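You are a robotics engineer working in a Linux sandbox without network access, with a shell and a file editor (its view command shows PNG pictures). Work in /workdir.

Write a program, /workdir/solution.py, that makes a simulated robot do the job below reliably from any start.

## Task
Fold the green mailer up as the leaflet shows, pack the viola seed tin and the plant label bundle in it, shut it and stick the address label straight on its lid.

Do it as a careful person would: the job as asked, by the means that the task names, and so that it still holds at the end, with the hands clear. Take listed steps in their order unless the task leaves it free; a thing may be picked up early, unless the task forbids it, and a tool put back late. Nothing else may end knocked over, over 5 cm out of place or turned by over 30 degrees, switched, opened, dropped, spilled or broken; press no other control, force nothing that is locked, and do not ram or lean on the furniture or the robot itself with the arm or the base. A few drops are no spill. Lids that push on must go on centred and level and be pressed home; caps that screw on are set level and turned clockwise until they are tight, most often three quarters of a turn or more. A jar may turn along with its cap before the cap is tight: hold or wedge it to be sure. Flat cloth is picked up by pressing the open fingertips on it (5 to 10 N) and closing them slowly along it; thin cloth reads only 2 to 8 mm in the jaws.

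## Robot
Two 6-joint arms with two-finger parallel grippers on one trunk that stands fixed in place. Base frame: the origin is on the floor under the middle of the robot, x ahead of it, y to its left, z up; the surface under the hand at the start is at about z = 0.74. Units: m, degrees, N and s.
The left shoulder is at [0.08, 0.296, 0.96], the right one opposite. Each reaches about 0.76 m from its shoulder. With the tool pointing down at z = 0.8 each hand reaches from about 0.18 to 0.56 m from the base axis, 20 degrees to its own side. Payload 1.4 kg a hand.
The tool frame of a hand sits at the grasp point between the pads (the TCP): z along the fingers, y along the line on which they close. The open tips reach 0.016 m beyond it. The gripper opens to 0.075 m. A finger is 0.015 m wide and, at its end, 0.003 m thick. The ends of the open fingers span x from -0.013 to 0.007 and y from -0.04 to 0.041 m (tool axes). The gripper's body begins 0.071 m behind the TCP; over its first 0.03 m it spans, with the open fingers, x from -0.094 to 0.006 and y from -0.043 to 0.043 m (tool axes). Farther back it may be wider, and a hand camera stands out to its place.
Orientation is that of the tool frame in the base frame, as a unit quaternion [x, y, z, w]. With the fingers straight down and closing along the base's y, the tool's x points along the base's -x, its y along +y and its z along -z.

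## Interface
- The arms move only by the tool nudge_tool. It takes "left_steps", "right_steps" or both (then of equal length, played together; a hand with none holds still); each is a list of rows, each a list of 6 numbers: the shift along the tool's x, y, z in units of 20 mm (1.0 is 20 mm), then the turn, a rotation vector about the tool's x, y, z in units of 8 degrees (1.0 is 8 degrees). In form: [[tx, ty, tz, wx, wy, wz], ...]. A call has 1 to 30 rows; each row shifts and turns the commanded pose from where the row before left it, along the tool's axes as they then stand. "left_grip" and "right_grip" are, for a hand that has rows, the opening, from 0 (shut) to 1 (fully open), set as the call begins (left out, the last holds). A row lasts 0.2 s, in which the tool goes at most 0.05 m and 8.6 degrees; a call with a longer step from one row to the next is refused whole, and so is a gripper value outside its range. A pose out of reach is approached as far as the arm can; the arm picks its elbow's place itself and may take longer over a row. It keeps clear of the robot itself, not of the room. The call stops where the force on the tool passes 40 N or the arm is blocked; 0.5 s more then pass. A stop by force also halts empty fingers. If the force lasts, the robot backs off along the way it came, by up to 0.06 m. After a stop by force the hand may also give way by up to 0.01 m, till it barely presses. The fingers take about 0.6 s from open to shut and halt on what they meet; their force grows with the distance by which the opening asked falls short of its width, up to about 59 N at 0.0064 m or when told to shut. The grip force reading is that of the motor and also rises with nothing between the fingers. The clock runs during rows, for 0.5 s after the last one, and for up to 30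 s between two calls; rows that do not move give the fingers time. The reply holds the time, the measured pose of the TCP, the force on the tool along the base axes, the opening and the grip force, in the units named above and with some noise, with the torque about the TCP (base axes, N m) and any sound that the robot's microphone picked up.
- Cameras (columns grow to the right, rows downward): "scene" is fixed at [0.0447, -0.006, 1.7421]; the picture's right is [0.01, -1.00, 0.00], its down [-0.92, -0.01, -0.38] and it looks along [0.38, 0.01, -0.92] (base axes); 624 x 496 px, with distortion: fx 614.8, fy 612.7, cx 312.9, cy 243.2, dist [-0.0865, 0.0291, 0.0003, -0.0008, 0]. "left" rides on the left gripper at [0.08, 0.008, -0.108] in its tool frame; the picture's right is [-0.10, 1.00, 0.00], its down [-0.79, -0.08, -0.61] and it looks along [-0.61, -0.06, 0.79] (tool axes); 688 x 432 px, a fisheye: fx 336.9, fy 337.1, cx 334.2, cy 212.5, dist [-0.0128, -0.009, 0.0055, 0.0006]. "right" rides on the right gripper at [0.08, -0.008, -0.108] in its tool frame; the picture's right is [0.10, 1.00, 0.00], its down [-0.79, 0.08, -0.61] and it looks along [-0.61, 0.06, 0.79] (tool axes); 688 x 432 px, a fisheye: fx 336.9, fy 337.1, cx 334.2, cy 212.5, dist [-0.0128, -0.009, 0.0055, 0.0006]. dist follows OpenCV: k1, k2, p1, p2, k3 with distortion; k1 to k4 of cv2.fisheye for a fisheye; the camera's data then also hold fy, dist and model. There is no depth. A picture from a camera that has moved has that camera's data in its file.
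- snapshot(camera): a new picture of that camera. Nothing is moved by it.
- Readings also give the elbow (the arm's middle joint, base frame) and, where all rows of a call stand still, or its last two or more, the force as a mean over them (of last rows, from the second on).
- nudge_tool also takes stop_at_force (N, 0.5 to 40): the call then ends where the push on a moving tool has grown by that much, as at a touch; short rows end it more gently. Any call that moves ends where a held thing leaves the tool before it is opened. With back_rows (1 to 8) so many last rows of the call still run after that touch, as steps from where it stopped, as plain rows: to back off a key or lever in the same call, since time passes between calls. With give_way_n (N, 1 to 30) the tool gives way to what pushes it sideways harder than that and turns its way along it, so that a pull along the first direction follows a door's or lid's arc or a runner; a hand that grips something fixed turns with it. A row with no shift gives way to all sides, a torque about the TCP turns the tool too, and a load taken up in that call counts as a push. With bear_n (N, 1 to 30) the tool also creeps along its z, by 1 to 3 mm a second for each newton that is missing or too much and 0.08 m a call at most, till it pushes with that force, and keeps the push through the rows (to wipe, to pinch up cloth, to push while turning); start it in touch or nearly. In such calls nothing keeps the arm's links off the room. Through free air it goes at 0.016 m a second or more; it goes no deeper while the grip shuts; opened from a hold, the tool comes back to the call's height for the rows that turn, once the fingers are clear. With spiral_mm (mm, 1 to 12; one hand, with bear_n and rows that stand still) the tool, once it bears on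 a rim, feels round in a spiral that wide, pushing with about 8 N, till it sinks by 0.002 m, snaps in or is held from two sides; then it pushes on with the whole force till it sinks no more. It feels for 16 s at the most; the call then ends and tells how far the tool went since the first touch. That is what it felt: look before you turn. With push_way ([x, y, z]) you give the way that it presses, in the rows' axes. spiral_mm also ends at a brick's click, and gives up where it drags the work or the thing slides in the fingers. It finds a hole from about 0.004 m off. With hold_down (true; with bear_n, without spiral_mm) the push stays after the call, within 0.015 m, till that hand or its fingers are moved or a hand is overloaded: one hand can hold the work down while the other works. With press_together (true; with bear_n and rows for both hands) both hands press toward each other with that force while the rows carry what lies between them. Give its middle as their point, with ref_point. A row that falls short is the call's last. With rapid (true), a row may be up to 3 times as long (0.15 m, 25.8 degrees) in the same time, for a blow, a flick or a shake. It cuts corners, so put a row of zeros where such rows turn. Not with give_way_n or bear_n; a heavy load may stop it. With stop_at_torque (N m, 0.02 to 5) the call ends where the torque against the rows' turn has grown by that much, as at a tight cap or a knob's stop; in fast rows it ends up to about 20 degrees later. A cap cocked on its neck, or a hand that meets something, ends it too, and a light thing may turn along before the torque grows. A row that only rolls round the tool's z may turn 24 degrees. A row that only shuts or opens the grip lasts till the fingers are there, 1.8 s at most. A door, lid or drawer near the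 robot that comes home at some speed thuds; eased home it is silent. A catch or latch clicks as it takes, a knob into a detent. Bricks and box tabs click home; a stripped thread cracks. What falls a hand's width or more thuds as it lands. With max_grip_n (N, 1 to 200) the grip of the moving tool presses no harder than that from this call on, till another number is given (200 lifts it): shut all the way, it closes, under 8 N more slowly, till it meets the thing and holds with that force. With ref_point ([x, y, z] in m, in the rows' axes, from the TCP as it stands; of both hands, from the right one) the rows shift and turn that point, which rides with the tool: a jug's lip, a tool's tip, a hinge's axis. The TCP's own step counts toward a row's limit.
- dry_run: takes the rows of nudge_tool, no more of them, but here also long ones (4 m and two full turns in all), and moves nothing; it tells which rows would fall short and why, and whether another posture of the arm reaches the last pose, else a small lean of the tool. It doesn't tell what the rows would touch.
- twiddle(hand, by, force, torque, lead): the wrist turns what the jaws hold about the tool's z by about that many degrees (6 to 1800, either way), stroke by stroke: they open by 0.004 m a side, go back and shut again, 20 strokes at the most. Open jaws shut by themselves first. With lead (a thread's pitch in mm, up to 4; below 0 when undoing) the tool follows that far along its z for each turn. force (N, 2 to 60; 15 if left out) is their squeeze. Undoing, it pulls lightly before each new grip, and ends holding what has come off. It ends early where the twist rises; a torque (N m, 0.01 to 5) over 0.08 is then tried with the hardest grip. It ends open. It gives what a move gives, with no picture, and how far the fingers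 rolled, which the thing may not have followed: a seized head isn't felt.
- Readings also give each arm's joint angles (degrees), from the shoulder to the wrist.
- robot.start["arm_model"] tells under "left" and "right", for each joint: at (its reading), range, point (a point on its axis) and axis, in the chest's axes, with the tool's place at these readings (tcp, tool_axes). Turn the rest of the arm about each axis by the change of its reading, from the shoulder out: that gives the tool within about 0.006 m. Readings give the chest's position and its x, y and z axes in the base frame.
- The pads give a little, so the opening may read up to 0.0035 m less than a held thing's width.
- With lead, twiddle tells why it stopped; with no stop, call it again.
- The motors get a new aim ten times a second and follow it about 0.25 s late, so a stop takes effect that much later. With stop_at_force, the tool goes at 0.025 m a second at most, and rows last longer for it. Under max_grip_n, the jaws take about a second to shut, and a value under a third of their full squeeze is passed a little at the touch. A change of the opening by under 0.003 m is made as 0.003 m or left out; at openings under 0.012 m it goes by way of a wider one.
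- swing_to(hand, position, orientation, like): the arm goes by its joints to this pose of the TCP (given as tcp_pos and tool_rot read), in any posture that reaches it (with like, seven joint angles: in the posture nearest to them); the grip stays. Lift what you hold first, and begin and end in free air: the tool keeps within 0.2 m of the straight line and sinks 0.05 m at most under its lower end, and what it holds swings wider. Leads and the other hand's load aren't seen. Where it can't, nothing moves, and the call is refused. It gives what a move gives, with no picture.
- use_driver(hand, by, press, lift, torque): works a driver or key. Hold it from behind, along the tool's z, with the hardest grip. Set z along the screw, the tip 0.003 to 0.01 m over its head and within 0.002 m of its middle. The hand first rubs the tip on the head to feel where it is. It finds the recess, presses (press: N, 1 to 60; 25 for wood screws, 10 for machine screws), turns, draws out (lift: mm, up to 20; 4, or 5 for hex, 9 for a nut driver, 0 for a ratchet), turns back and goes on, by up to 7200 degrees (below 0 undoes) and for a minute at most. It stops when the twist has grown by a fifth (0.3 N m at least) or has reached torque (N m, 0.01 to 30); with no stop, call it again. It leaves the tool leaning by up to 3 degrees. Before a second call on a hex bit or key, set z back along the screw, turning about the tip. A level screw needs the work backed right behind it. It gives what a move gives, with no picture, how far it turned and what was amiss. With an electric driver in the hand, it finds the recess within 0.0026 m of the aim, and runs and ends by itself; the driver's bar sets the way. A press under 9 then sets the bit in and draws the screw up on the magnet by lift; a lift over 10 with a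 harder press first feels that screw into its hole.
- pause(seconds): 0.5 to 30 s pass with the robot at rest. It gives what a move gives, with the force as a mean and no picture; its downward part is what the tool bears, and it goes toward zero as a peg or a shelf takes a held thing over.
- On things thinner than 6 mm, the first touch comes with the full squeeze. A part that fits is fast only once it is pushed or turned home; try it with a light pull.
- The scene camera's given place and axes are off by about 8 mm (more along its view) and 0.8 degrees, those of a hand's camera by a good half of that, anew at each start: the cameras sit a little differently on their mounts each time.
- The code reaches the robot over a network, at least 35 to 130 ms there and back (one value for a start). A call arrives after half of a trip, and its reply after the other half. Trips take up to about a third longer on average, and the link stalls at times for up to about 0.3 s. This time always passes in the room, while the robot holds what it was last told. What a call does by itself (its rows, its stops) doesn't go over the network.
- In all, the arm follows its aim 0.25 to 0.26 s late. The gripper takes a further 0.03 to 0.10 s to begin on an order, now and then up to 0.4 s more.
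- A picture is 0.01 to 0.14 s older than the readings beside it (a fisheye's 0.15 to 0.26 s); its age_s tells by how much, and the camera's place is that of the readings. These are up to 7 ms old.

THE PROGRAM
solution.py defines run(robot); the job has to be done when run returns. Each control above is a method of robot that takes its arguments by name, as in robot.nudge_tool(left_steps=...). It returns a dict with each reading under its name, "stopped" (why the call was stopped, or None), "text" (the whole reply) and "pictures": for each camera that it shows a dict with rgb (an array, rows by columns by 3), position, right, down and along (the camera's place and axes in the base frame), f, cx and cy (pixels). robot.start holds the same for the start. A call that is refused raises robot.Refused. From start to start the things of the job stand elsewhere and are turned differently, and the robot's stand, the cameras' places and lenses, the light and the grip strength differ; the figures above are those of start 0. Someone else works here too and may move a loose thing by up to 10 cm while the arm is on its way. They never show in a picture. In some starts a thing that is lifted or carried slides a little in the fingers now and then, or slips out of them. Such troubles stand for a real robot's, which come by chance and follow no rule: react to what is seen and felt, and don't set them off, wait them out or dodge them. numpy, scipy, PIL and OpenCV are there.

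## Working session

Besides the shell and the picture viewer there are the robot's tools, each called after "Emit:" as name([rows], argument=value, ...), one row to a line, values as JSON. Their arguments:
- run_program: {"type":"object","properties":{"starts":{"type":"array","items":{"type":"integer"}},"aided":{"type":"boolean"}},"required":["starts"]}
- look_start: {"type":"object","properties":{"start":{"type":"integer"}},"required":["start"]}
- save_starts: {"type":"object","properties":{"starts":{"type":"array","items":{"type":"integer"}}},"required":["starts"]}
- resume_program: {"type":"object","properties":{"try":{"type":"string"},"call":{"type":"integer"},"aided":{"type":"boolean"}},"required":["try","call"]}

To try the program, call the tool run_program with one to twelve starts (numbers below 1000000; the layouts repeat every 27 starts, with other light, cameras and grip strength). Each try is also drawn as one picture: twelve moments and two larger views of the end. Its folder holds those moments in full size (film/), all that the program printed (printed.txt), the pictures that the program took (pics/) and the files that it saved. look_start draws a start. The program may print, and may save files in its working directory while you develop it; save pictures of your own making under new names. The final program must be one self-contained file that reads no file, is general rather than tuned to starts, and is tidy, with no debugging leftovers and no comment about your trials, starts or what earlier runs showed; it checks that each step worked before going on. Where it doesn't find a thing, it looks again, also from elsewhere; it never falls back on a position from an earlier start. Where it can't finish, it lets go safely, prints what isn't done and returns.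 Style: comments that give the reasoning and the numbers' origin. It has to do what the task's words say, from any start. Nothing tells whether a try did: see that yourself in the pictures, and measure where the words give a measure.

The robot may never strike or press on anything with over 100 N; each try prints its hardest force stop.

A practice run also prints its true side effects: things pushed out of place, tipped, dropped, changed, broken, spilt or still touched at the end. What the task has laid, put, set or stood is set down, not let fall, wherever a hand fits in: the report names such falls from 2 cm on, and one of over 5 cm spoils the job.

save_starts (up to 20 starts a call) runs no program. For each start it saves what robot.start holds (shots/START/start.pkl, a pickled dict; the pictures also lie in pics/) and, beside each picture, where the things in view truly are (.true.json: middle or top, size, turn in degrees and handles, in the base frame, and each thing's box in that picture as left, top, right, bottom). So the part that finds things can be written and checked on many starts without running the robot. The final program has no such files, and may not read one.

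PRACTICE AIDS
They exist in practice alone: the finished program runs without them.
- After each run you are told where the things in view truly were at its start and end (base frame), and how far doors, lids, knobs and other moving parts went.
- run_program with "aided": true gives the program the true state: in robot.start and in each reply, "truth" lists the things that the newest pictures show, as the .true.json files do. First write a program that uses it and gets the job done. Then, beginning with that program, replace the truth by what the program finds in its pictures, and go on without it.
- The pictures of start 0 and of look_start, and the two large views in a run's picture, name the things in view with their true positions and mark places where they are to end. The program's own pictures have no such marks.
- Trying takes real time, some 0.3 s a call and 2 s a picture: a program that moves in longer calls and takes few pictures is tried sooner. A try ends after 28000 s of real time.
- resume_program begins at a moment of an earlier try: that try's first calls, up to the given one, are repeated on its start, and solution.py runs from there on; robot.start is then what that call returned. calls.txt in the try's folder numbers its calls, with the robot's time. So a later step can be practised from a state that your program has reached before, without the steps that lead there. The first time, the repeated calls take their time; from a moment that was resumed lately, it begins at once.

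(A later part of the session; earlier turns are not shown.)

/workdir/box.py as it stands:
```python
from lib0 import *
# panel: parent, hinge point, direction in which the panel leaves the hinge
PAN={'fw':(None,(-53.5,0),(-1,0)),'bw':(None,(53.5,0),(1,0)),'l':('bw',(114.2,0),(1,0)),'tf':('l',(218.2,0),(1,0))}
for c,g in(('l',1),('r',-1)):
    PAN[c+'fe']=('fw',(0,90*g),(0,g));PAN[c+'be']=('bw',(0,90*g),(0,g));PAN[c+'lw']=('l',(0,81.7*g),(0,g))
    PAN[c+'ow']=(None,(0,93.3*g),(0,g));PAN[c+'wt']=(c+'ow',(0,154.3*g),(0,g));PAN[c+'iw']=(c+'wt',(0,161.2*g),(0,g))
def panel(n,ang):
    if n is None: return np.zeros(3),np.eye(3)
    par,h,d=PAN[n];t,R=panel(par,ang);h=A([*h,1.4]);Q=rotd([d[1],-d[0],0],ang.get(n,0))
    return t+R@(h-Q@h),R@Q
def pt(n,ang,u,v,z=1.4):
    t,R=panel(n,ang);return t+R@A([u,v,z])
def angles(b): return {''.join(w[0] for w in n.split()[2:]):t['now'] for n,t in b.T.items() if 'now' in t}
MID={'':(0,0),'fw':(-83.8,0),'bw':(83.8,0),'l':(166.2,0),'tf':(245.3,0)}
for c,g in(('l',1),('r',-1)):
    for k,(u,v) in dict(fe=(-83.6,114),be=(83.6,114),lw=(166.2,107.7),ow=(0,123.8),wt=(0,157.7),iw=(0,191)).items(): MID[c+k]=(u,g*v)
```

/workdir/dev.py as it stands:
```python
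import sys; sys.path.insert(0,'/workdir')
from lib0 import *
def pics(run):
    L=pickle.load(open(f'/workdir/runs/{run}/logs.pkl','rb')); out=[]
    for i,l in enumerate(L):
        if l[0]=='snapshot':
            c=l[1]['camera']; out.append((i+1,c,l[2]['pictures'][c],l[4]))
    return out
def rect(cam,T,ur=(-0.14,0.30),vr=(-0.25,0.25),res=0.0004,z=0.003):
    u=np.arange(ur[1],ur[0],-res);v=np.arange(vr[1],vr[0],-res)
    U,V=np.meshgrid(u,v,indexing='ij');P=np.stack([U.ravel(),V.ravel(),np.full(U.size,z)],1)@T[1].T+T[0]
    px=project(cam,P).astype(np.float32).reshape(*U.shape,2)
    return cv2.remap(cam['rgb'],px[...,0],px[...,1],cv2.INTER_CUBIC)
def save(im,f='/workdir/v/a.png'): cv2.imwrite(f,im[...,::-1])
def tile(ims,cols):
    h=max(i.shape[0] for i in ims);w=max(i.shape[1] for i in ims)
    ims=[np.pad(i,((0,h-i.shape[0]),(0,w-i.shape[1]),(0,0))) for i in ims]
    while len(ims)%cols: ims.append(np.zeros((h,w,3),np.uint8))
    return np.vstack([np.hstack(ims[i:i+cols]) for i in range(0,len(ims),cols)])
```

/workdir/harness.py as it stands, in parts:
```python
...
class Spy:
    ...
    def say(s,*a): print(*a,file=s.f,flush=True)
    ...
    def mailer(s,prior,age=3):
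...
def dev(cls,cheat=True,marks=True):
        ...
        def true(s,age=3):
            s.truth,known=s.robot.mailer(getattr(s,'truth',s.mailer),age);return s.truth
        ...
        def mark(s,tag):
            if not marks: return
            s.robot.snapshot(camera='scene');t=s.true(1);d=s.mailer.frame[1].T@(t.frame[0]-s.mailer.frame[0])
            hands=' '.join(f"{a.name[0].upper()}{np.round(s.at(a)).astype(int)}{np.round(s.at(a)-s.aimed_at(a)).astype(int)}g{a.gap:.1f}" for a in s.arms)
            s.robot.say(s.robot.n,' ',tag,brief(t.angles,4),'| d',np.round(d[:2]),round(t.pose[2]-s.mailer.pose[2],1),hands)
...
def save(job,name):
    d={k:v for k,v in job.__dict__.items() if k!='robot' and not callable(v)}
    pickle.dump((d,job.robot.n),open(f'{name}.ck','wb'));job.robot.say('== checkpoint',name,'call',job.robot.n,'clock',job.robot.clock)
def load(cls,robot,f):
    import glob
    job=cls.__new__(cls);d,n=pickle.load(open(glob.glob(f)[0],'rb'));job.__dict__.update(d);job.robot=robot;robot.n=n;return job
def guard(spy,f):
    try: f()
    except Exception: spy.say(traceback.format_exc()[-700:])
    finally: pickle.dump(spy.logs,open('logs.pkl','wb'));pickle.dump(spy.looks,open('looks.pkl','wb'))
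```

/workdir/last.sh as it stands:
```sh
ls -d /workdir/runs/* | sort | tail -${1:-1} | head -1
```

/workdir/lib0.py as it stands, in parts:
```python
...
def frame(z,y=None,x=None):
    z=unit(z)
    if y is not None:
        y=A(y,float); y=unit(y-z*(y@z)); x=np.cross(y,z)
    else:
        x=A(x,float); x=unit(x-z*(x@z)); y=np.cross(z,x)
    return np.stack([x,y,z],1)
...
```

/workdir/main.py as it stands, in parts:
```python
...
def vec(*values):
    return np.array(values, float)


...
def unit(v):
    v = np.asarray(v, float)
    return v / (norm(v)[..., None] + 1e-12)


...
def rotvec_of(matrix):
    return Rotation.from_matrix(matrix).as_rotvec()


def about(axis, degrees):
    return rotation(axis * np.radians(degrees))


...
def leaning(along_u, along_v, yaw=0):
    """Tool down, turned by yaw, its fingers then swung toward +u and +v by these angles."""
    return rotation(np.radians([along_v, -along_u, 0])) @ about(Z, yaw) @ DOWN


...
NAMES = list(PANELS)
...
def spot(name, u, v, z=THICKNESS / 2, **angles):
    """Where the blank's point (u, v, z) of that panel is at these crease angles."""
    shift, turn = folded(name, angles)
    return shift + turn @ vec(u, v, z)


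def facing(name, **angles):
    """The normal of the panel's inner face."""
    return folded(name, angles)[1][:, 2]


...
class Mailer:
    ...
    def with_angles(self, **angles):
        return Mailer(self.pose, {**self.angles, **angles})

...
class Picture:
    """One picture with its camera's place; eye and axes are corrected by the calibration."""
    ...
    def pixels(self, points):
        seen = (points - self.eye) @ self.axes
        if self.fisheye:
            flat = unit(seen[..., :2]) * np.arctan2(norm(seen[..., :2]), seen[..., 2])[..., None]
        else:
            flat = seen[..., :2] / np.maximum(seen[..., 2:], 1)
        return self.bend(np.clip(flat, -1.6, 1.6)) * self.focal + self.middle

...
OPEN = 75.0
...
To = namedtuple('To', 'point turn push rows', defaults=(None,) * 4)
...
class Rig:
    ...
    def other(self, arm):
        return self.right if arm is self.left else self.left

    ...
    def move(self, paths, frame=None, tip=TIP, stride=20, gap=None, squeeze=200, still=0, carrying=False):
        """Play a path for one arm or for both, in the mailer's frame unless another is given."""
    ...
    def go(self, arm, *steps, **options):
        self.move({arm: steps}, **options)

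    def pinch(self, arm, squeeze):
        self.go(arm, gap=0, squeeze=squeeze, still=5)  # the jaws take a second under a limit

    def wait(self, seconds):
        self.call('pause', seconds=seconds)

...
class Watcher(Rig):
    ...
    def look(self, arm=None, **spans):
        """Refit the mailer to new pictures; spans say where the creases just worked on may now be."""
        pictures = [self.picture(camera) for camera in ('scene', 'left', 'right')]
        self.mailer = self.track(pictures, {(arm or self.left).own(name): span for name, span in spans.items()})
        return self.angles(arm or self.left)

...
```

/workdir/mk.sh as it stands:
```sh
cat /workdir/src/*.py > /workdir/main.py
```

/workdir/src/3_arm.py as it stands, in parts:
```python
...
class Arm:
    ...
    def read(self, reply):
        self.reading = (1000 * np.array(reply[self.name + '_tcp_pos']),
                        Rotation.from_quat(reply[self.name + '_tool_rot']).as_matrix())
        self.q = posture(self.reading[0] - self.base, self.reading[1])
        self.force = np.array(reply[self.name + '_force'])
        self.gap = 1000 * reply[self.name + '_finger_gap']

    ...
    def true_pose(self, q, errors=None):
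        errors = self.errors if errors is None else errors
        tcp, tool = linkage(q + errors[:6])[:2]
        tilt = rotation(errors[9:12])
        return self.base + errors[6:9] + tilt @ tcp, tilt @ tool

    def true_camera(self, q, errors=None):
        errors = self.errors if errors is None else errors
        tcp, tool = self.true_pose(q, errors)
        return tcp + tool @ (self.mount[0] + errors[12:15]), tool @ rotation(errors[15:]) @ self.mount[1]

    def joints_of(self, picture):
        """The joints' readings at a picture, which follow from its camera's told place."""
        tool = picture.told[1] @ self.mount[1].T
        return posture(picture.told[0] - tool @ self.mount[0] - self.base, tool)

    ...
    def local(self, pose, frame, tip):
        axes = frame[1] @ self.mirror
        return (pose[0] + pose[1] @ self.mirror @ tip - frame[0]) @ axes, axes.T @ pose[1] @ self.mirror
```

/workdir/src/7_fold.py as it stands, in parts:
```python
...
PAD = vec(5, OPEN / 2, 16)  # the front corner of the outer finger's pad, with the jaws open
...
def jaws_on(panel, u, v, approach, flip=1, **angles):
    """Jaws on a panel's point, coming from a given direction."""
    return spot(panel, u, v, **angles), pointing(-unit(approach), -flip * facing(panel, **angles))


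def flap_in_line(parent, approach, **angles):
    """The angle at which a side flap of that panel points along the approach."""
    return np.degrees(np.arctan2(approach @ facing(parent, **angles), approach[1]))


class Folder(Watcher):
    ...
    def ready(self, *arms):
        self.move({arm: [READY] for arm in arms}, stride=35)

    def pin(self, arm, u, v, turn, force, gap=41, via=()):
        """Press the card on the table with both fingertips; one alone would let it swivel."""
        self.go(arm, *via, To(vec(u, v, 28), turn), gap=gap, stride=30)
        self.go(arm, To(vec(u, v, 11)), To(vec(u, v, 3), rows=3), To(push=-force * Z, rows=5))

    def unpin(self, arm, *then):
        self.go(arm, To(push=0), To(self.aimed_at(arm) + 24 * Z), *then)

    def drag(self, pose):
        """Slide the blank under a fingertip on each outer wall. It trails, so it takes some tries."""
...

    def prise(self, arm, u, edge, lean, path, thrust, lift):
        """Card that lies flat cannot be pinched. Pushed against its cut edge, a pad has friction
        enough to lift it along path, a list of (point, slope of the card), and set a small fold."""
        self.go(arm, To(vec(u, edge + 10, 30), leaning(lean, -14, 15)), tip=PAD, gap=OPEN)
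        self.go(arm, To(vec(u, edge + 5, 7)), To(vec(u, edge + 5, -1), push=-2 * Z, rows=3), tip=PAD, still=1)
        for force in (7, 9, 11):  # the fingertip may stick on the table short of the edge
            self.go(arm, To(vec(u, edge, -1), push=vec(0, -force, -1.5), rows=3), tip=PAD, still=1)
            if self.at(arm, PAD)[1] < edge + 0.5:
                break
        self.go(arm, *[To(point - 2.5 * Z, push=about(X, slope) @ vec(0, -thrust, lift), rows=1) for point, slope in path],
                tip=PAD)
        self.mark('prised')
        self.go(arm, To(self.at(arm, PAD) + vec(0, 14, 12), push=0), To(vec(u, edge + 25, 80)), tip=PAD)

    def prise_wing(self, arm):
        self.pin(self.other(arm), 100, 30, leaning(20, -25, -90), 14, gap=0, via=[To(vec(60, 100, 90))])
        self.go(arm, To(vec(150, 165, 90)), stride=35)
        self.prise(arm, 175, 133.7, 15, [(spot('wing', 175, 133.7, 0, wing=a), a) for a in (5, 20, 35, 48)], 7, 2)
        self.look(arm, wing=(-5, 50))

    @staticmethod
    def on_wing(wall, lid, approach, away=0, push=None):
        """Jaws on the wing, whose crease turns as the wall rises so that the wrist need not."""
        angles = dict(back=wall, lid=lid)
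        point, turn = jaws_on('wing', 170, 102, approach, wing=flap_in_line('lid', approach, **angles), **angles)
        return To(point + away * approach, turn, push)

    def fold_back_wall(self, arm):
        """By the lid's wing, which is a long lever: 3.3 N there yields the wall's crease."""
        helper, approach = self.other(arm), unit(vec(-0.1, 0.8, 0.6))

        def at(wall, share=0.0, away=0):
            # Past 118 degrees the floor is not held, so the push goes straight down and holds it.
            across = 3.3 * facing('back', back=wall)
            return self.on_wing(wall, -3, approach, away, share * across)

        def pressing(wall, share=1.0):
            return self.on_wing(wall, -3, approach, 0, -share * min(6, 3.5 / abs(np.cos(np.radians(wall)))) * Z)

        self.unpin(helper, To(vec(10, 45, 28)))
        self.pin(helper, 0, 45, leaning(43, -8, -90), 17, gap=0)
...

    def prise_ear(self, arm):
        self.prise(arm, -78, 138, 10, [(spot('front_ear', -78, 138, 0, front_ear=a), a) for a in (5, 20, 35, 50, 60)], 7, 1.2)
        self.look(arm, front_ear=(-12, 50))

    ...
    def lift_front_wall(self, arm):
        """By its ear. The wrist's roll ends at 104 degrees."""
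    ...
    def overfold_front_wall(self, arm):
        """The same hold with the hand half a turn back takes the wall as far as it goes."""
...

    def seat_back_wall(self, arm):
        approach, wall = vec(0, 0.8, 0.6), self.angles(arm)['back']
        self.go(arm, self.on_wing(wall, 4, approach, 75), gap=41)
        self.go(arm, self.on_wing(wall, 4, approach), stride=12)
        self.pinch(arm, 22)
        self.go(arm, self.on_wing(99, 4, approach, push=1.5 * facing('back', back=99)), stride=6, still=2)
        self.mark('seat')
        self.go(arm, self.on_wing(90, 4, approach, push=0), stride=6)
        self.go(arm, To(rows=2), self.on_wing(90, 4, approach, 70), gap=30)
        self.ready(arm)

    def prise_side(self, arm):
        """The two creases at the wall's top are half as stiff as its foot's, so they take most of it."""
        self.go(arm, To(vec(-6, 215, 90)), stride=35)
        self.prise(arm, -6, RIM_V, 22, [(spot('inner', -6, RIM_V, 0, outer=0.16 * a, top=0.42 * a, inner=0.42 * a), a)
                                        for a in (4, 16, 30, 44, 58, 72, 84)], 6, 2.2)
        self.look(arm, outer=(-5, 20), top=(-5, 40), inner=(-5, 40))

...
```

View /workdir/v/a.png

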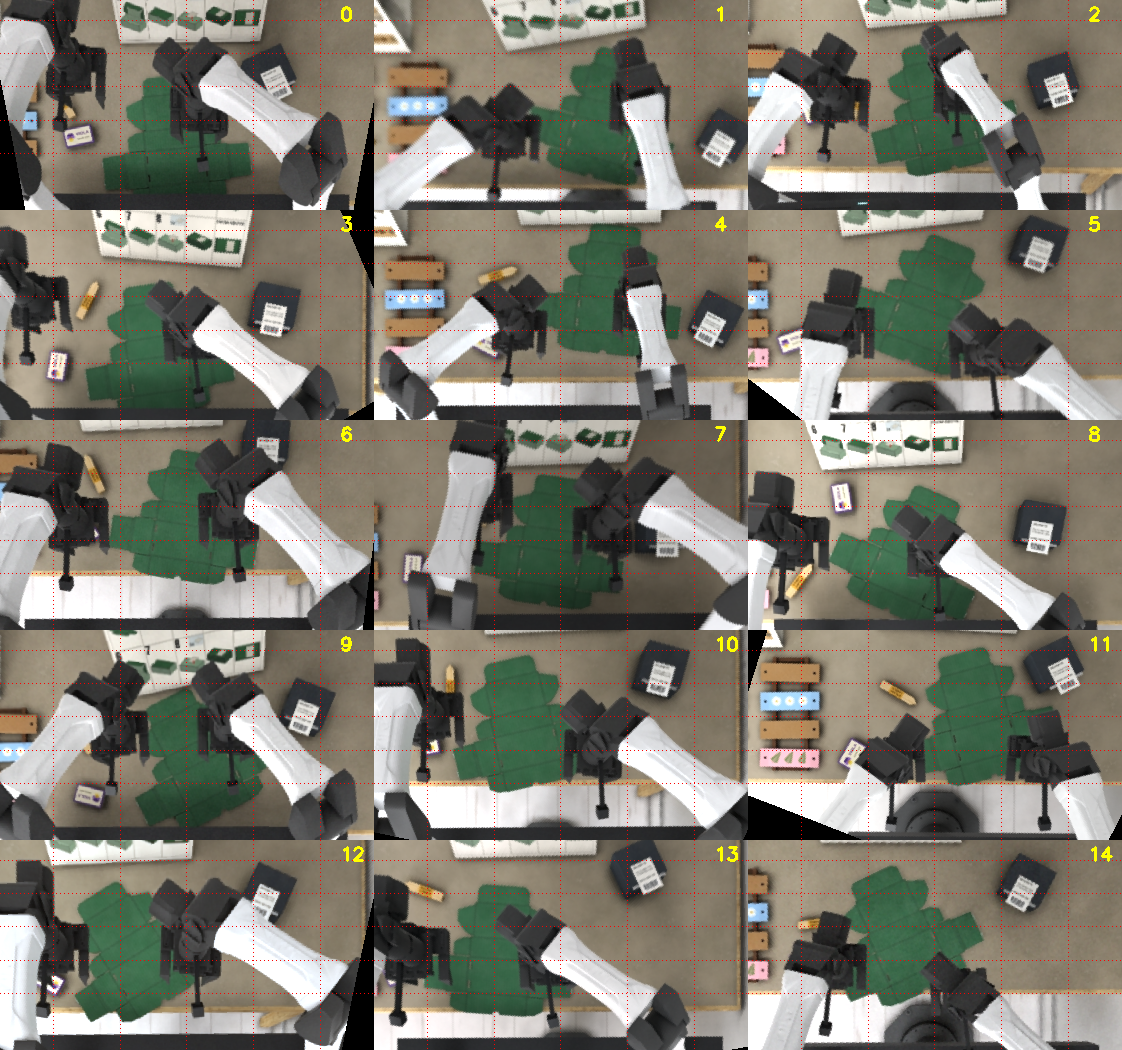

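View /workdir/v/b.png

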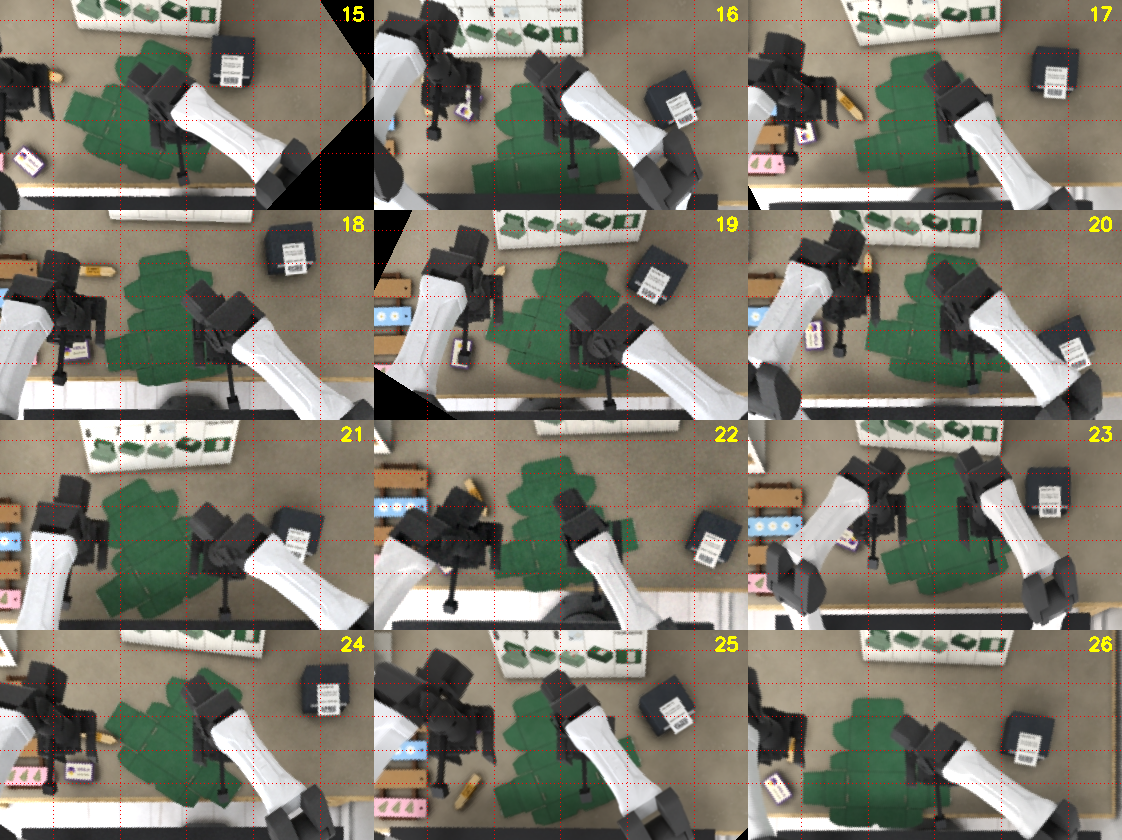

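```bash
cd /workdir && python - <<'EOF'
p='/workdir/src/7_fold.py';s=open(p).read()
a=s.index('    def prise(self');b=s.index('    def prise_ear')
s=s[:a]+'''    def prise(self, arm, u, edge, lean, path, thrust, lift):
        """Card that lies flat cannot be pinched. Pushed against its cut edge, a pad has friction
        enough to lift it along path, a list of (point, slope of the card), and set a small fold."""
        helper = self.other(arm)
        bearing = helper.push[2] * Z
        self.go(arm, To(vec(u, edge + 10, 30), leaning(lean, -14, 15)), tip=PAD, gap=OPEN)
        self.go(arm, To(vec(u, edge + 5, 7)), To(vec(u, edge + 5, -1), push=-2 * Z, rows=3), tip=PAD, still=1)
        for force in (thrust, thrust + 2, thrust + 4):  # the fingertip may stick on the table short of the edge
            self.move({arm: [To(vec(u, edge, -1), push=vec(0, -force, -1.5), rows=3)],
                       helper: [To(push=bearing - thrust / 2 * Y, rows=3)]}, tip=PAD, still=1)
            if self.at(arm, PAD)[1] < edge + 0.5:
                break
        self.mark('edge')
        self.go(arm, *[To(point - 2.5 * Z, push=about(X, slope) @ vec(0, -thrust, lift), rows=1) for point, slope in path],
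                tip=PAD)
        self.mark('prised')
        self.move({arm: [To(self.at(arm, PAD) + vec(0, 14, 12), push=0), To(vec(u, edge + 25, 80))],
                   helper: [To(push=bearing, rows=2)]}, tip=PAD)

    def prise_wing(self, arm):
        self.pin(self.other(arm), 150, 40, leaning(15, -25, -90), 18, gap=30, via=[To(vec(60, 100, 90))])
        self.go(arm, To(vec(150, 165, 90)), stride=35)
        self.prise(arm, 175, 133.7, 15, [(spot('wing', 175, 133.7, 0, wing=a), a) for a in range(4, 53, 8)], 9, 2)
        self.look(arm, wing=(-5, 50))

    @staticmethod
    def on_wing(wall, away=0, push=None, slant=-0.1, lid=-3):
        """Jaws on the lid's wing, whose crease turns as the wall rises so that the wrist need not."""
        angles, approach = dict(back=wall, lid=lid), unit(vec(slant, 0.8, 0.6))
        point, turn = jaws_on('wing', 170, 102, approach, wing=flap_in_line('lid', approach, **angles), **angles)
        return To(point + away * approach, turn, push)

    def lift_back_wall(self, arm):
        """By the lid's wing, which is a long lever: 3.3 N there yields the wall's crease."""
        helper = self.other(arm)
        self.unpin(helper, To(vec(10, 45, 28)))
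        self.pin(helper, 5, 45, leaning(40, -8, -90), 17, gap=0)
        start = self.on_wing(8, 45)
        self.go(arm, To(start.point + vec(0, 20, 30), start.turn), start, gap=26)
        self.go(arm, self.on_wing(9), stride=10, still=1)
        self.pinch(arm, 22)
        self.mark('pinched')
        self.go(arm, *[self.on_wing(a, push=3.3 * facing('back', back=a)) for a in np.linspace(9, 112, 15)[1:]], stride=10)
        self.mark('112')
        self.wait(8)
        self.go(arm, *[self.on_wing(a, push=(a - 66) / 14 * facing('back', back=a)) for a in np.linspace(112, 66, 6)])
        self.go(arm, To(rows=2), self.on_wing(66, 60), gap=45)
        self.unpin(helper, To(vec(-10, 120, 80)))
        self.ready(*self.arms)
        self.look(arm, back=(0, 90), wing=(-10, 50))

    def grip_wing(self, arm):
        wall = self.angles(arm)['back']
        self.go(arm, self.on_wing(wall, 75, slant=0, lid=4), gap=41)
        self.go(arm, self.on_wing(wall, slant=0, lid=4), stride=12)
        self.pinch(arm, 22)
        self.mark('pinched')
        return wall

    def overfold_back_wall(self, arm):
        """The lid comes down over the floor, so the helper holds its own side flap. The push goes
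        downward as soon as it can, which keeps the blank from turning."""
        def pressing(wall, share=1.0):
            across = 3.3 * facing('back', back=wall)
            down = -3.5 / max(0.58, abs(np.cos(np.radians(wall)))) * Z
            return self.on_wing(wall, push=share * (across + np.clip((wall - 95) / 25, 0, 1) * (down - across)), slant=0)

        helper = self.other(arm)
        self.pin(helper, 10, 140, leaning(12, -30), 17, gap=0)
        wall = self.grip_wing(arm)
        self.go(arm, *[pressing(a, min(1, (a - wall) / 40)) for a in np.linspace(wall, 118, 8)[1:]], stride=10, still=1)
        self.mark('118')
        self.go(arm, *[pressing(a) for a in np.linspace(118, 150, 6)[1:]], stride=10, still=1)
        self.mark('150')
        self.go(arm, *[pressing(a) for a in np.linspace(150, 166, 4)[1:]], stride=10, still=1)
        self.mark('166')
        self.wait(20)
        self.go(arm, *[pressing(a, (a - 98) / 68) for a in np.linspace(166, 98, 10)])
        self.go(arm, To(rows=2), self.on_wing(98, 60, slant=0), gap=45)
        self.unpin(helper)
        self.ready(*self.arms)
        self.look(arm, back=(40, 120), wing=(-10, 50))

'''+s[b:]
a=s.index('    def seat_back_wall');b=s.index('    def prise_side')
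s=s[:a]+'''    def seat_back_wall(self, arm):
        self.grip_wing(arm)
        self.go(arm, self.on_wing(99, 0, 1.5 * facing('back', back=99), 0, 4), stride=6, still=2)
        self.mark('seat')
        self.go(arm, self.on_wing(90, 0, 0, 0, 4), stride=6)
        self.go(arm, To(rows=2), self.on_wing(90, 70, 0, 0, 4), gap=30)
        self.ready(arm)

'''+s[b:]
open(p,'w').write(s)
EOF
sh mk.sh; cat > solution.py <<'EOF'
import sys;sys.path.insert(0,'/workdir')
from harness import *
def run(robot):
    spy=Spy(robot)
    def f():
        j=load(dev(Folder),spy,'/workdir/runs/078*/cal.ck');L,R=j.arms
        j.ready(L,R);j.look()
        j.prise_wing(L)
        if j.angles(L)['wing']<12: return
        j.lift_back_wall(L);save(j,'lift')
        j.drag((395,4,0));save(j,'drag')
        j.overfold_back_wall(L);save(j,'back')
        j.pin(R,26,20,leaning(26,0),14,OPEN,via=[To(vec(-20,60,90),leaning(26,0))]);j.prise_ear(L)
        if j.angles(L)['front_ear']<12: return
        j.lift_front_wall(L);j.overfold_front_wall(L);save(j,'front')
    guard(spy,f)
EOF
```

```text
(no output)
```

Emit:
resume_program(try="078_start18", call=53, aided=true)

```text
start 18: the program ran to its end; ended at 102 s after 17 calls; force stops 0; side effects: sp box lid is still touched; picture: runs/079_start18/film.png
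truly, at the start (base frame, m): green mailer middle [0.361, 0.026, 0.741], turned -80.0 degrees; viola seed tin middle [0.336, 0.333, 0.748], turned -84.0 degrees; green mailer inside top [0.365, 0.027, 0.743], turned -80.0 degrees; plant label bundle middle [0.573, 0.271, 0.748], turned 88.0 degrees; address label middle [0.583, -0.3, 0.815], turned -84.0 degrees; green mailer left inner wall middle [0.327, 0.214, 0.741], turned to 0.0 degrees (shut 90.0, open 0.0); green mailer left wall top middle [0.333, 0.182, 0.741], turned to 0.0 degrees (shut 90.0, open 0.0); green mailer left outer wall middle [0.339, 0.148, 0.741], turned to -0.0 degrees (shut 90.0, open 0.0); green mailer left front ear middle [0.259, 0.123, 0.741], turned to -0.0 degrees (shut 90.0, open 0.0); green mailer left back ear middle [0.422, 0.152, 0.741], turned to 0.0 degrees (shut 90.0, open 0.0); green mailer right front ear middle [0.3, -0.1, 0.741], turned to -0.0 degrees (shut 90.0, open 0.0); green mailer front wall middle [0.278, 0.011, 0.741], turned to 0.0 degrees (shut 90.0, open 0.0); green mailer right outer wall middle [0.383, -0.096, 0.741], turned to -0.0 degrees (shut 90.0, open 0.0); green mailer right wall top middle [0.389, -0.129, 0.741], turned to 0.0 degrees (shut 90.0, open 0.0); green mailer right inner wall middle [0.395, -0.162, 0.741], turned to 0.0 degrees (shut 90.0, open 0.0); green mailer left lid wing middle [0.506, 0.158, 0.741], turned to 0.0 degrees (shut 90.0, open 0.0)
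truly, at the end (base frame, m): green mailer middle [0.361, 0.026, 0.742], turned -80.0 degrees; viola seed tin middle [0.336, 0.333, 0.748], turned -84.0 degrees; green mailer inside top [0.365, 0.027, 0.743], turned -80.0 degrees; plant label bundle middle [0.573, 0.271, 0.748], turned 88.0 degrees; address label middle [0.583, -0.3, 0.815], turned -84.0 degrees; green mailer lid middle [0.525, 0.056, 0.741], turned to 0.1 degrees (shut 90.0, open 0.0); green mailer right lid wing middle [0.543, -0.047, 0.742], turned to 0.5 degrees (shut 90.0, open 0.0); green mailer back wall middle [0.444, 0.041, 0.741], turned to -0.0 degrees (shut 90.0, open 0.0); green mailer right back ear middle [0.462, -0.071, 0.742], turned to 0.2 degrees (shut 90.0, open 0.0); green mailer left lid wing middle [0.506, 0.158, 0.745], turned to 7.8 degrees (shut 90.0, open 0.0); green mailer tuck flap middle [0.602, 0.07, 0.742], turned to 0.0 degrees (shut 90.0, open 0.0); green mailer left back ear middle [0.422, 0.153, 0.742], turned to 0.1 degrees (shut 90.0, open 0.0); green mailer right outer wall middle [0.383, -0.096, 0.742], turned to 0.0 degrees (shut 90.0, open 0.0); green mailer right wall top middle [0.389, -0.129, 0.742], turned to -0.0 degrees (shut 90.0, open 0.0); green mailer right inner wall middle [0.395, -0.162, 0.742], turned to -0.0 degrees (shut 90.0, open 0.0); green mailer left outer wall middle [0.339, 0.148, 0.742], turned to -0.0 degrees (shut 90.0, open 0.0)
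truly, parts that move: green mailer left inner wall turns from 90 (shut) to 0 (open) degrees: 0 at the start, 0 to 0 on the way, -0 at the end; green mailer left wall top turns from 90 (shut) to 0 (open) degrees: 0 at the start, 0 to 0 on the way, -0 at the end; green mailer left outer wall turns from 90 (shut) to 0 (open) degrees: -0 at the start, -0 to -0 on the way, -0 at the end; green mailer left front ear turns from 90 (shut) to 0 (open) degrees: -0 at the start, -0 to -0 on the way, -0 at the end; green mailer left back ear turns from 90 (shut) to 0 (open) degrees: 0 at the start, 0 to 0.1 on the way, 0.1 at the end; green mailer right front ear turns from 90 (shut) to 0 (open) degrees: -0 at the start, -0 to -0 on the way, -0 at the end; green mailer front wall turns from 90 (shut) to 0 (open) degrees: 0 at the start, 0 to 0 on the way, 0 at the end; green mailer right outer wall turns from 90 (shut) to 0 (open) degrees: -0 at the start, -0 to -0 on the way, 0 at the end
```

```bash
cd /workdir && cat $(sh last.sh)/log.txt
```

```text
57 LOOK [360.9  26.1  10.2] 
64   edge  | d [-0.  0.] -0.0 L[187  91  16][ -3 -10   4]g75.1 R[142  39  -1][-8 -1 -4]g30.3
66   prised llw=8 | d [-0.  0.] -0.0 L[170  46  49][-20 -36  -3]g74.8 R[142  39  -1][-8 -1 -4]g30.3
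70 LOOK [360.8  26.1  10.3] llw=8
```

```bash
cd /workdir && cat > solution.py <<'EOF'
import sys;sys.path.insert(0,'/workdir')
from harness import *
def run(robot):
    spy=Spy(robot)
    def f():
        j=load(dev(Folder),spy,'/workdir/runs/078*/cal.ck');L,R=j.arms
        j.ready(L,R);j.look()
        def st(t):
            spy.snapshot(camera='left');m=j.true(1);p,Rr=L.local(L.true_pose(L.q),j.mailer.frame,PAD);a,Ra=L.local(L.aim,j.mailer.frame,PAD)
            spy.say(spy.n,t,'pad',p,'err',p-a,'rot',np.degrees(rotvec_of(Rr@Ra.T)),'F',j.mailer.frame[1].T@L.force,'wing',m.angles['wing'],'gap',L.gap,m.pose)
        j.pin(R,150,40,leaning(15,-25,-90),18,gap=30,via=[To(vec(60,100,90))])
        j.go(L,To(vec(150,165,90)),stride=35)
        u,edge=175,133.7
        j.go(L,To(vec(u,edge+10,30),leaning(15,-14,15)),tip=PAD,gap=OPEN)
        j.go(L,To(vec(u,edge+5,7)),tip=PAD,still=1);st('over')
        j.go(L,To(vec(u,edge+5,-1),push=-2*Z,rows=3),tip=PAD,still=1);st('down')
        for F in (3,5,7,9):
            j.go(L,To(vec(u,edge,-1),push=vec(0,-F,-1.5),rows=2),tip=PAD,still=1);st(F)
        for a in (4,8,12,16,22,30,40):
            j.go(L,To(spot('wing',175,133.7,0,wing=a)-2.5*Z,push=about(X,a)@vec(0,-9,2),rows=1),tip=PAD);st(a)
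    guard(spy,f)
EOF
```

```text
(no output)
```

Emit:
resume_program(try="078_start18", call=53, aided=true)

```text
start 18: the program ran to its end; ended at 109 s after 34 calls; force stops 0; side effects: sp box lid is still touched; sp box left dust is still touched; picture: runs/080_start18/film.png
truly, at the start (base frame, m): green mailer middle [0.361, 0.026, 0.741], turned -80.0 degrees; viola seed tin middle [0.336, 0.333, 0.748], turned -84.0 degrees; green mailer inside top [0.365, 0.027, 0.743], turned -80.0 degrees; plant label bundle middle [0.573, 0.271, 0.748], turned 88.0 degrees; address label middle [0.583, -0.3, 0.815], turned -84.0 degrees; green mailer left inner wall middle [0.327, 0.214, 0.741], turned to 0.0 degrees (shut 90.0, open 0.0); green mailer left wall top middle [0.333, 0.182, 0.741], turned to 0.0 degrees (shut 90.0, open 0.0); green mailer left outer wall middle [0.339, 0.148, 0.741], turned to -0.0 degrees (shut 90.0, open 0.0); green mailer left front ear middle [0.259, 0.123, 0.741], turned to -0.0 degrees (shut 90.0, open 0.0); green mailer left back ear middle [0.422, 0.152, 0.741], turned to 0.0 degrees (shut 90.0, open 0.0); green mailer right front ear middle [0.3, -0.1, 0.741], turned to -0.0 degrees (shut 90.0, open 0.0); green mailer front wall middle [0.278, 0.011, 0.741], turned to 0.0 degrees (shut 90.0, open 0.0); green mailer right outer wall middle [0.383, -0.096, 0.741], turned to -0.0 degrees (shut 90.0, open 0.0); green mailer right wall top middle [0.389, -0.129, 0.741], turned to 0.0 degrees (shut 90.0, open 0.0); green mailer right inner wall middle [0.395, -0.162, 0.741], turned to 0.0 degrees (shut 90.0, open 0.0); green mailer left lid wing middle [0.506, 0.158, 0.741], turned to 0.0 degrees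 (shut 90.0, open 0.0)
truly, at the end (base frame, m): green mailer middle [0.361, 0.026, 0.742], turned -80.0 degrees; viola seed tin middle [0.336, 0.333, 0.748], turned -84.0 degrees; green mailer inside top [0.365, 0.027, 0.743], turned -80.0 degrees; plant label bundle middle [0.573, 0.271, 0.748], turned 88.0 degrees; address label middle [0.583, -0.3, 0.815], turned -84.0 degrees; green mailer left lid wing middle [0.507, 0.157, 0.75], turned to 22.8 degrees (shut 90.0, open 0.0); green mailer lid middle [0.525, 0.056, 0.741], turned to 0.1 degrees (shut 90.0, open 0.0); green mailer right lid wing middle [0.544, -0.047, 0.742], turned to 0.5 degrees (shut 90.0, open 0.0); green mailer back wall middle [0.444, 0.041, 0.741], turned to -0.0 degrees (shut 90.0, open 0.0); green mailer right back ear middle [0.462, -0.071, 0.742], turned to 0.2 degrees (shut 90.0, open 0.0); green mailer left back ear middle [0.422, 0.153, 0.742], turned to 0.1 degrees (shut 90.0, open 0.0); green mailer tuck flap middle [0.602, 0.07, 0.742], turned to 0.0 degrees (shut 90.0, open 0.0); green mailer right outer wall middle [0.383, -0.096, 0.742], turned to 0.0 degrees (shut 90.0, open 0.0); green mailer right wall top middle [0.389, -0.129, 0.742], turned to -0.0 degrees (shut 90.0, open 0.0); green mailer left outer wall middle [0.339, 0.148, 0.742], turned to -0.0 degrees (shut 90.0, open 0.0); green mailer left wall top middle [0.333, 0.182, 0.742], turned to -0.0 degrees (shut 90.0, open 0.0)
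truly, parts that move: green mailer left inner wall turns from 90 (shut) to 0 (open) degrees: 0 at the start, 0 to 0 on the way, -0 at the end; green mailer left wall top turns from 90 (shut) to 0 (open) degrees: 0 at the start, 0 to 0 on the way, -0 at the end; green mailer left outer wall turns from 90 (shut) to 0 (open) degrees: -0 at the start, -0 to -0 on the way, -0 at the end; green mailer left front ear turns from 90 (shut) to 0 (open) degrees: -0 at the start, -0 to -0 on the way, -0 at the end; green mailer left back ear turns from 90 (shut) to 0 (open) degrees: 0 at the start, 0 to 0.1 on the way, 0.1 at the end; green mailer right front ear turns from 90 (shut) to 0 (open) degrees: -0 at the start, -0 to -0 on the way, -0 at the end; green mailer front wall turns from 90 (shut) to 0 (open) degrees: 0 at the start, 0 to 0 on the way, 0 at the end; green mailer right outer wall turns from 90 (shut) to 0 (open) degrees: -0 at the start, -0 to -0 on the way, 0 at the end
```

```bash
cd /workdir && cat $(sh last.sh)/log.txt; ls $(sh last.sh)/pics | head -40 | tr '\n' ' '
```

```text
57 LOOK [360.9  26.1  10.2] 
63 over pad [175.  138.8   6.7] err [ 0.   0.1 -0.3] rot [-0.1  0.1 -0.1] F [ 1.1 -0.2  0.7] wing 0.1 gap 75.1 [360.8  26.3  10.2]
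65 down pad [173.3 139.3   1. ] err [-1.7  0.6  2. ] rot [0.1 0.4 0. ] F [-1.8  1.8  6.4] wing 0.1 gap 74.80000000000001 [360.8  26.3  10.2]
67 3 pad [169.8 126.6   1.7] err [-5.2 -7.1  2.7] rot [-0.1  0.7 -0.2] F [-3.3  2.8  2.2] wing -0.0 gap 75.1 [360.8  26.3  10.2]
69 5 pad [169.7 125.7   1.6] err [-5.3 -8.   2.6] rot [-0.3  0.8 -0.2] F [-1.9  5.3  3.4] wing -0.0 gap 75.1 [360.8  26.3  10.2]
71 7 pad [169.7 124.6   2.1] err [-5.3 -9.1  3.1] rot [-0.4  0.7 -0.2] F [-2.3  6.3  1.6] wing -0.0 gap 75.1 [360.8  26.3  10.2]
73 9 pad [169.6 123.8   2.1] err [-5.4 -9.9  3.1] rot [-0.4  1.1 -0.2] F [-1.6  9.9  2.6] wing -0.0 gap 75.1 [360.8  26.3  10.2]
75 4 pad [170.1 123.    5.6] err [ -4.9 -10.6   4.5] rot [-0.5  0.7 -0.1] F [ 0.8  8.4 -2.5] wing 2.3 gap 75.1 [360.8  26.3  10.2]
77 8 pad [169.8 122.4  12.7] err [ -5.2 -10.9   8. ] rot [-0.6  0.6 -0.2] F [ 1.2  7.9 -0.8] wing 10.8 gap 75.1 [360.9  26.3  10.2]
79 12 pad [169.8 122.3  13.2] err [ -5.2 -10.5   4.9] rot [-0.6  0.6 -0.2] F [-0.4  8.4 -1. ] wing 11.5 gap 75.1 [360.9  26.3  10.2]
81 16 pad [169.8 122.3  14.4] err [-5.2 -9.8  2.5] rot [-0.6  0.8 -0.2] F [-2.2  9.1 -0.4] wing 13.0 gap 75.1 [360.9  26.3  10.2]
83 22 pad [169.7 121.6  18. ] err [-5.3 -8.9  0.9] rot [-0.6  1.  -0.5] F [-1.7  8.1  0.1] wing 17.2 gap 75.1 [360.9  26.3  10.2]
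85 30 pad [169.6 121.   20.2] err [-5.4 -6.5 -3.5] rot [-0.1  1.  -0.2] F [ 1.   6.6 -0.3] wing 19.4 gap 75.1 [361.   26.2  10.2]
87 40 pad [169.2 119.9  22.8] err [-5.8 -2.6 -8.5] rot [ 0.5  1.1 -0. ] F [2.  7.5 0.3] wing 22.8 gap 75.1 [361.   26.3  10.2]
066_scene.json 066_scene.png 068_scene.json 068_scene.png 069_left.json 069_left.png 070_right.json 070_right.png 078_left.json 078_left.png 080_left.json 080_left.png 082_left.json 082_left.png 085_left.json 085_left.png 087_left.json 087_left.png 089_left.json 089_left.png 091_left.json 091_left.png 093_left.json 093_left.png 096_left.json 096_left.png 098_left.json 098_left.png 100_left.json 100_left.png 102_left.json 102_left.png 104_left.json 104_left.png 
```

```bash
cd /workdir && python - <<'EOF'
from harness import *
from dev import tile,save as sv
import json
D=pickle.load(open('runs/078_start18/cal.ck','rb'))[0];L=D['left'];M=D['mailer']
ims=[]
for n,w in (('080',0),('082',0),('089',0),('104',22.8)):
    c=json.load(open(f'runs/080_start18/pics/{n}_left.json'));c['rgb']=cv2.imread(f'runs/080_start18/pics/{n}_left.png')[...,::-1].copy()
    p=Picture(c,np.ones(3));q=L.joints_of(p);p.eye,p.axes=L.true_camera(q);tcp,T=L.true_pose(q)
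    k=4;im=cv2.resize(c['rgb'],None,fx=k,fy=k,interpolation=cv2.INTER_CUBIC);im=(255*(im/255.)**0.6).astype(np.uint8)
    m=M.with_angles(wing=w)
    for a,b in m.edges[NAMES.index('wing')]:
        for x in p.pixels(a+np.linspace(0,1,12)[:,None]*(b-a)): cv2.circle(im,tuple(((x+.5)*k).astype(int)),1,(255,255,0),-1)
    for t in (PAD,vec(-10,37.5,16),vec(5,40.5,16)): cv2.circle(im,tuple(((p.pixels(tcp+T@t)+.5)*k).astype(int)),3,(255,0,0),-1)
    x,y=(p.pixels(tcp+T@PAD)*k).astype(int);ims.append(im[y-250:y+200,x-300:x+250])
sv(tile(ims,2))
EOF
```

```text
(no output)
```

View /workdir/v/a.png

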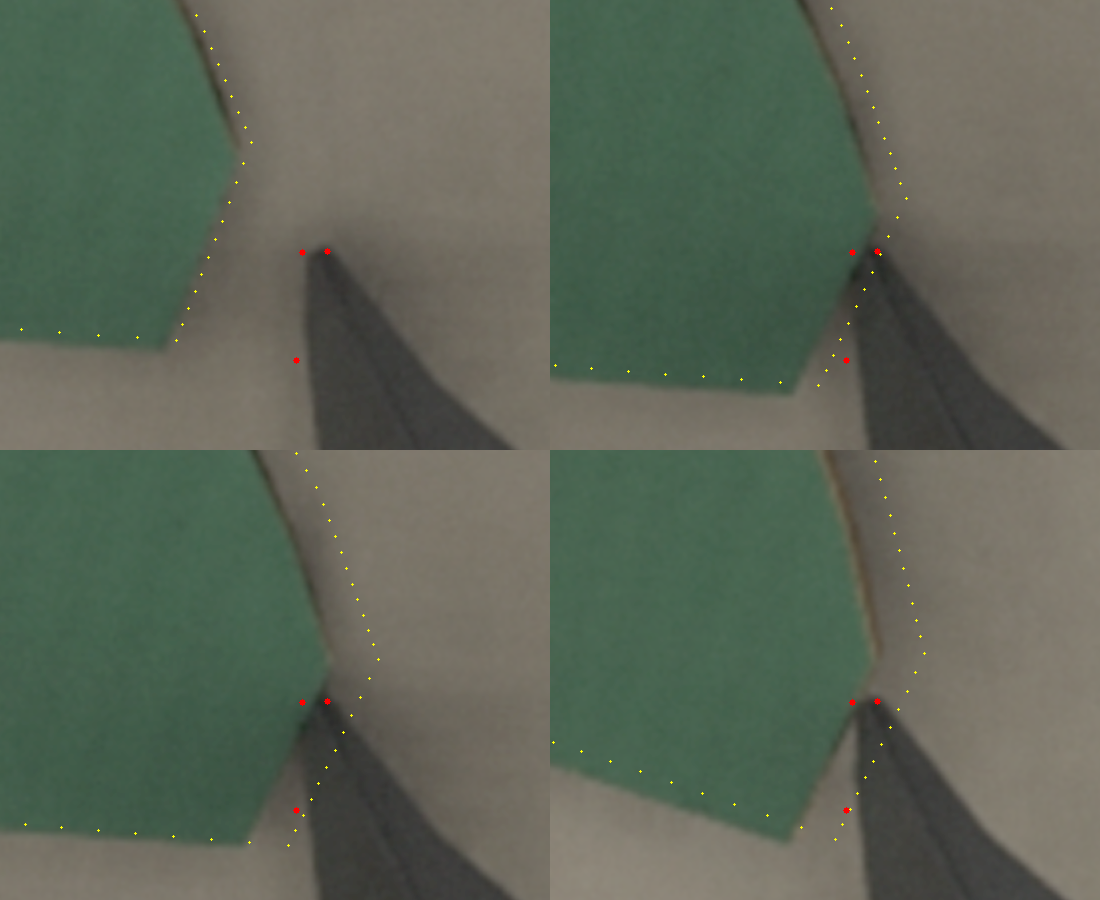

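```bash
cd /workdir && python - <<'EOF'
p='/workdir/src/7_fold.py';s=open(p).read()
s=s.replace("for force in (thrust, thrust + 2, thrust + 4):","for force in (thrust - 2, thrust, thrust + 3):").replace("< edge + 0.5","< edge - 2")
s=s.replace("range(4, 53, 8)], 9, 2)","range(0, 49, 6)], 13, 3.5)").replace("for a in (5, 20, 35, 50, 60)], 7, 1.2)","for a in range(0, 57, 8)], 10, 2)")
open(p,'w').write(s)
EOF
sh mk.sh; cat > solution.py <<'EOF'
import sys;sys.path.insert(0,'/workdir')
from harness import *
def run(robot):
    spy=Spy(robot)
    def f():
        j=load(dev(Folder),spy,'/workdir/runs/078*/cal.ck');L,R=j.arms
        j.ready(L,R);j.look()
        for i in range(3):
            if j.angles(L)['wing']<12: j.prise_wing(L)
        j.lift_back_wall(L);save(j,'lift')
        j.drag((395,4,0));save(j,'drag')
        j.overfold_back_wall(L);save(j,'back')
        j.pin(R,26,20,leaning(26,0),14,OPEN,via=[To(vec(-20,60,90),leaning(26,0))])
        for i in range(3):
            if j.angles(L)['front_ear']<12: j.prise_ear(L)
        j.lift_front_wall(L);j.overfold_front_wall(L);save(j,'front')
    guard(spy,f)
EOF
```

```text
(no output)
```

Emit:
resume_program(try="078_start18", call=53, aided=true)

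```text
start 18: the program ran to its end; ended at 250 s after 90 calls; force stops 0; side effects: sp box is still touched; sp box left front ear is still touched; picture: runs/081_start18/film.png
truly, at the start (base frame, m): green mailer middle [0.361, 0.026, 0.741], turned -80.0 degrees; viola seed tin middle [0.336, 0.333, 0.748], turned -84.0 degrees; green mailer inside top [0.365, 0.027, 0.743], turned -80.0 degrees; plant label bundle middle [0.573, 0.271, 0.748], turned 88.0 degrees; address label middle [0.583, -0.3, 0.815], turned -84.0 degrees; green mailer left inner wall middle [0.327, 0.214, 0.741], turned to 0.0 degrees (shut 90.0, open 0.0); green mailer left wall top middle [0.333, 0.182, 0.741], turned to 0.0 degrees (shut 90.0, open 0.0); green mailer left outer wall middle [0.339, 0.148, 0.741], turned to -0.0 degrees (shut 90.0, open 0.0); green mailer left front ear middle [0.259, 0.123, 0.741], turned to -0.0 degrees (shut 90.0, open 0.0); green mailer left back ear middle [0.422, 0.152, 0.741], turned to 0.0 degrees (shut 90.0, open 0.0); green mailer right front ear middle [0.3, -0.1, 0.741], turned to -0.0 degrees (shut 90.0, open 0.0); green mailer front wall middle [0.278, 0.011, 0.741], turned to 0.0 degrees (shut 90.0, open 0.0); green mailer right outer wall middle [0.383, -0.096, 0.741], turned to -0.0 degrees (shut 90.0, open 0.0); green mailer right wall top middle [0.389, -0.129, 0.741], turned to 0.0 degrees (shut 90.0, open 0.0); green mailer right inner wall middle [0.395, -0.162, 0.741], turned to 0.0 degrees (shut 90.0, open 0.0); green mailer left lid wing middle [0.506, 0.158, 0.741], turned to 0.0 degrees (shut 90.0, open 0.0)
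truly, at the end (base frame, m): green mailer middle [0.397, 0.007, 0.741], turned -90.0 degrees; viola seed tin middle [0.336, 0.333, 0.748], turned -84.0 degrees; green mailer inside top [0.401, 0.007, 0.743], turned -90.0 degrees; plant label bundle middle [0.573, 0.271, 0.748], turned 88.0 degrees; address label middle [0.583, -0.3, 0.815], turned -84.0 degrees; green mailer left front ear middle [0.314, 0.12, 0.742], turned to 0.8 degrees (shut 90.0, open 0.0); green mailer back wall middle [0.481, 0.007, 0.742], turned to 0.0 degrees (shut 90.0, open 0.0); green mailer left outer wall middle [0.397, 0.131, 0.741], turned to 0.0 degrees (shut 90.0, open 0.0); green mailer left wall top middle [0.397, 0.164, 0.742], turned to 0.4 degrees (shut 90.0, open 0.0); green mailer front wall middle [0.314, 0.006, 0.742], turned to 0.0 degrees (shut 90.0, open 0.0); green mailer left inner wall middle [0.396, 0.198, 0.742], turned to -0.0 degrees (shut 90.0, open 0.0); green mailer right outer wall middle [0.398, -0.117, 0.742], turned to 0.1 degrees (shut 90.0, open 0.0); green mailer right back ear middle [0.48, -0.107, 0.742], turned to 0.2 degrees (shut 90.0, open 0.0); green mailer right front ear middle [0.315, -0.107, 0.742], turned to 0.0 degrees (shut 90.0, open 0.0); green mailer right wall top middle [0.398, -0.151, 0.742], turned to 0.9 degrees (shut 90.0, open 0.0); green mailer left back ear middle [0.479, 0.12, 0.742], turned to 0.1 degrees (shut 90.0, open 0.0)
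truly, parts that move: green mailer left inner wall turns from 90 (shut) to 0 (open) degrees: 0 at the start, 0 to 0 on the way, -0 at the end; green mailer left wall top turns from 90 (shut) to 0 (open) degrees: 0 at the start, 0 to 0.5 on the way, 0.4 at the end; green mailer left outer wall turns from 90 (shut) to 0 (open) degrees: -0 at the start, -0 to -0 on the way, 0 at the end; green mailer left front ear turns from 90 (shut) to 0 (open) degrees: -0 at the start, -0 to 0.8 on the way, 0.8 at the end; green mailer left back ear turns from 90 (shut) to 0 (open) degrees: 0 at the start, 0 to 0.1 on the way, 0.1 at the end; green mailer right front ear turns from 90 (shut) to 0 (open) degrees: -0 at the start, -0 to -0 on the way, 0 at the end; green mailer front wall turns from 90 (shut) to 0 (open) degrees: 0 at the start, 0 to 0.1 on the way, 0 at the end; green mailer right outer wall turns from 90 (shut) to 0 (open) degrees: -0 at the start, -0.1 to 0.1 on the way, 0.1 at the end
```

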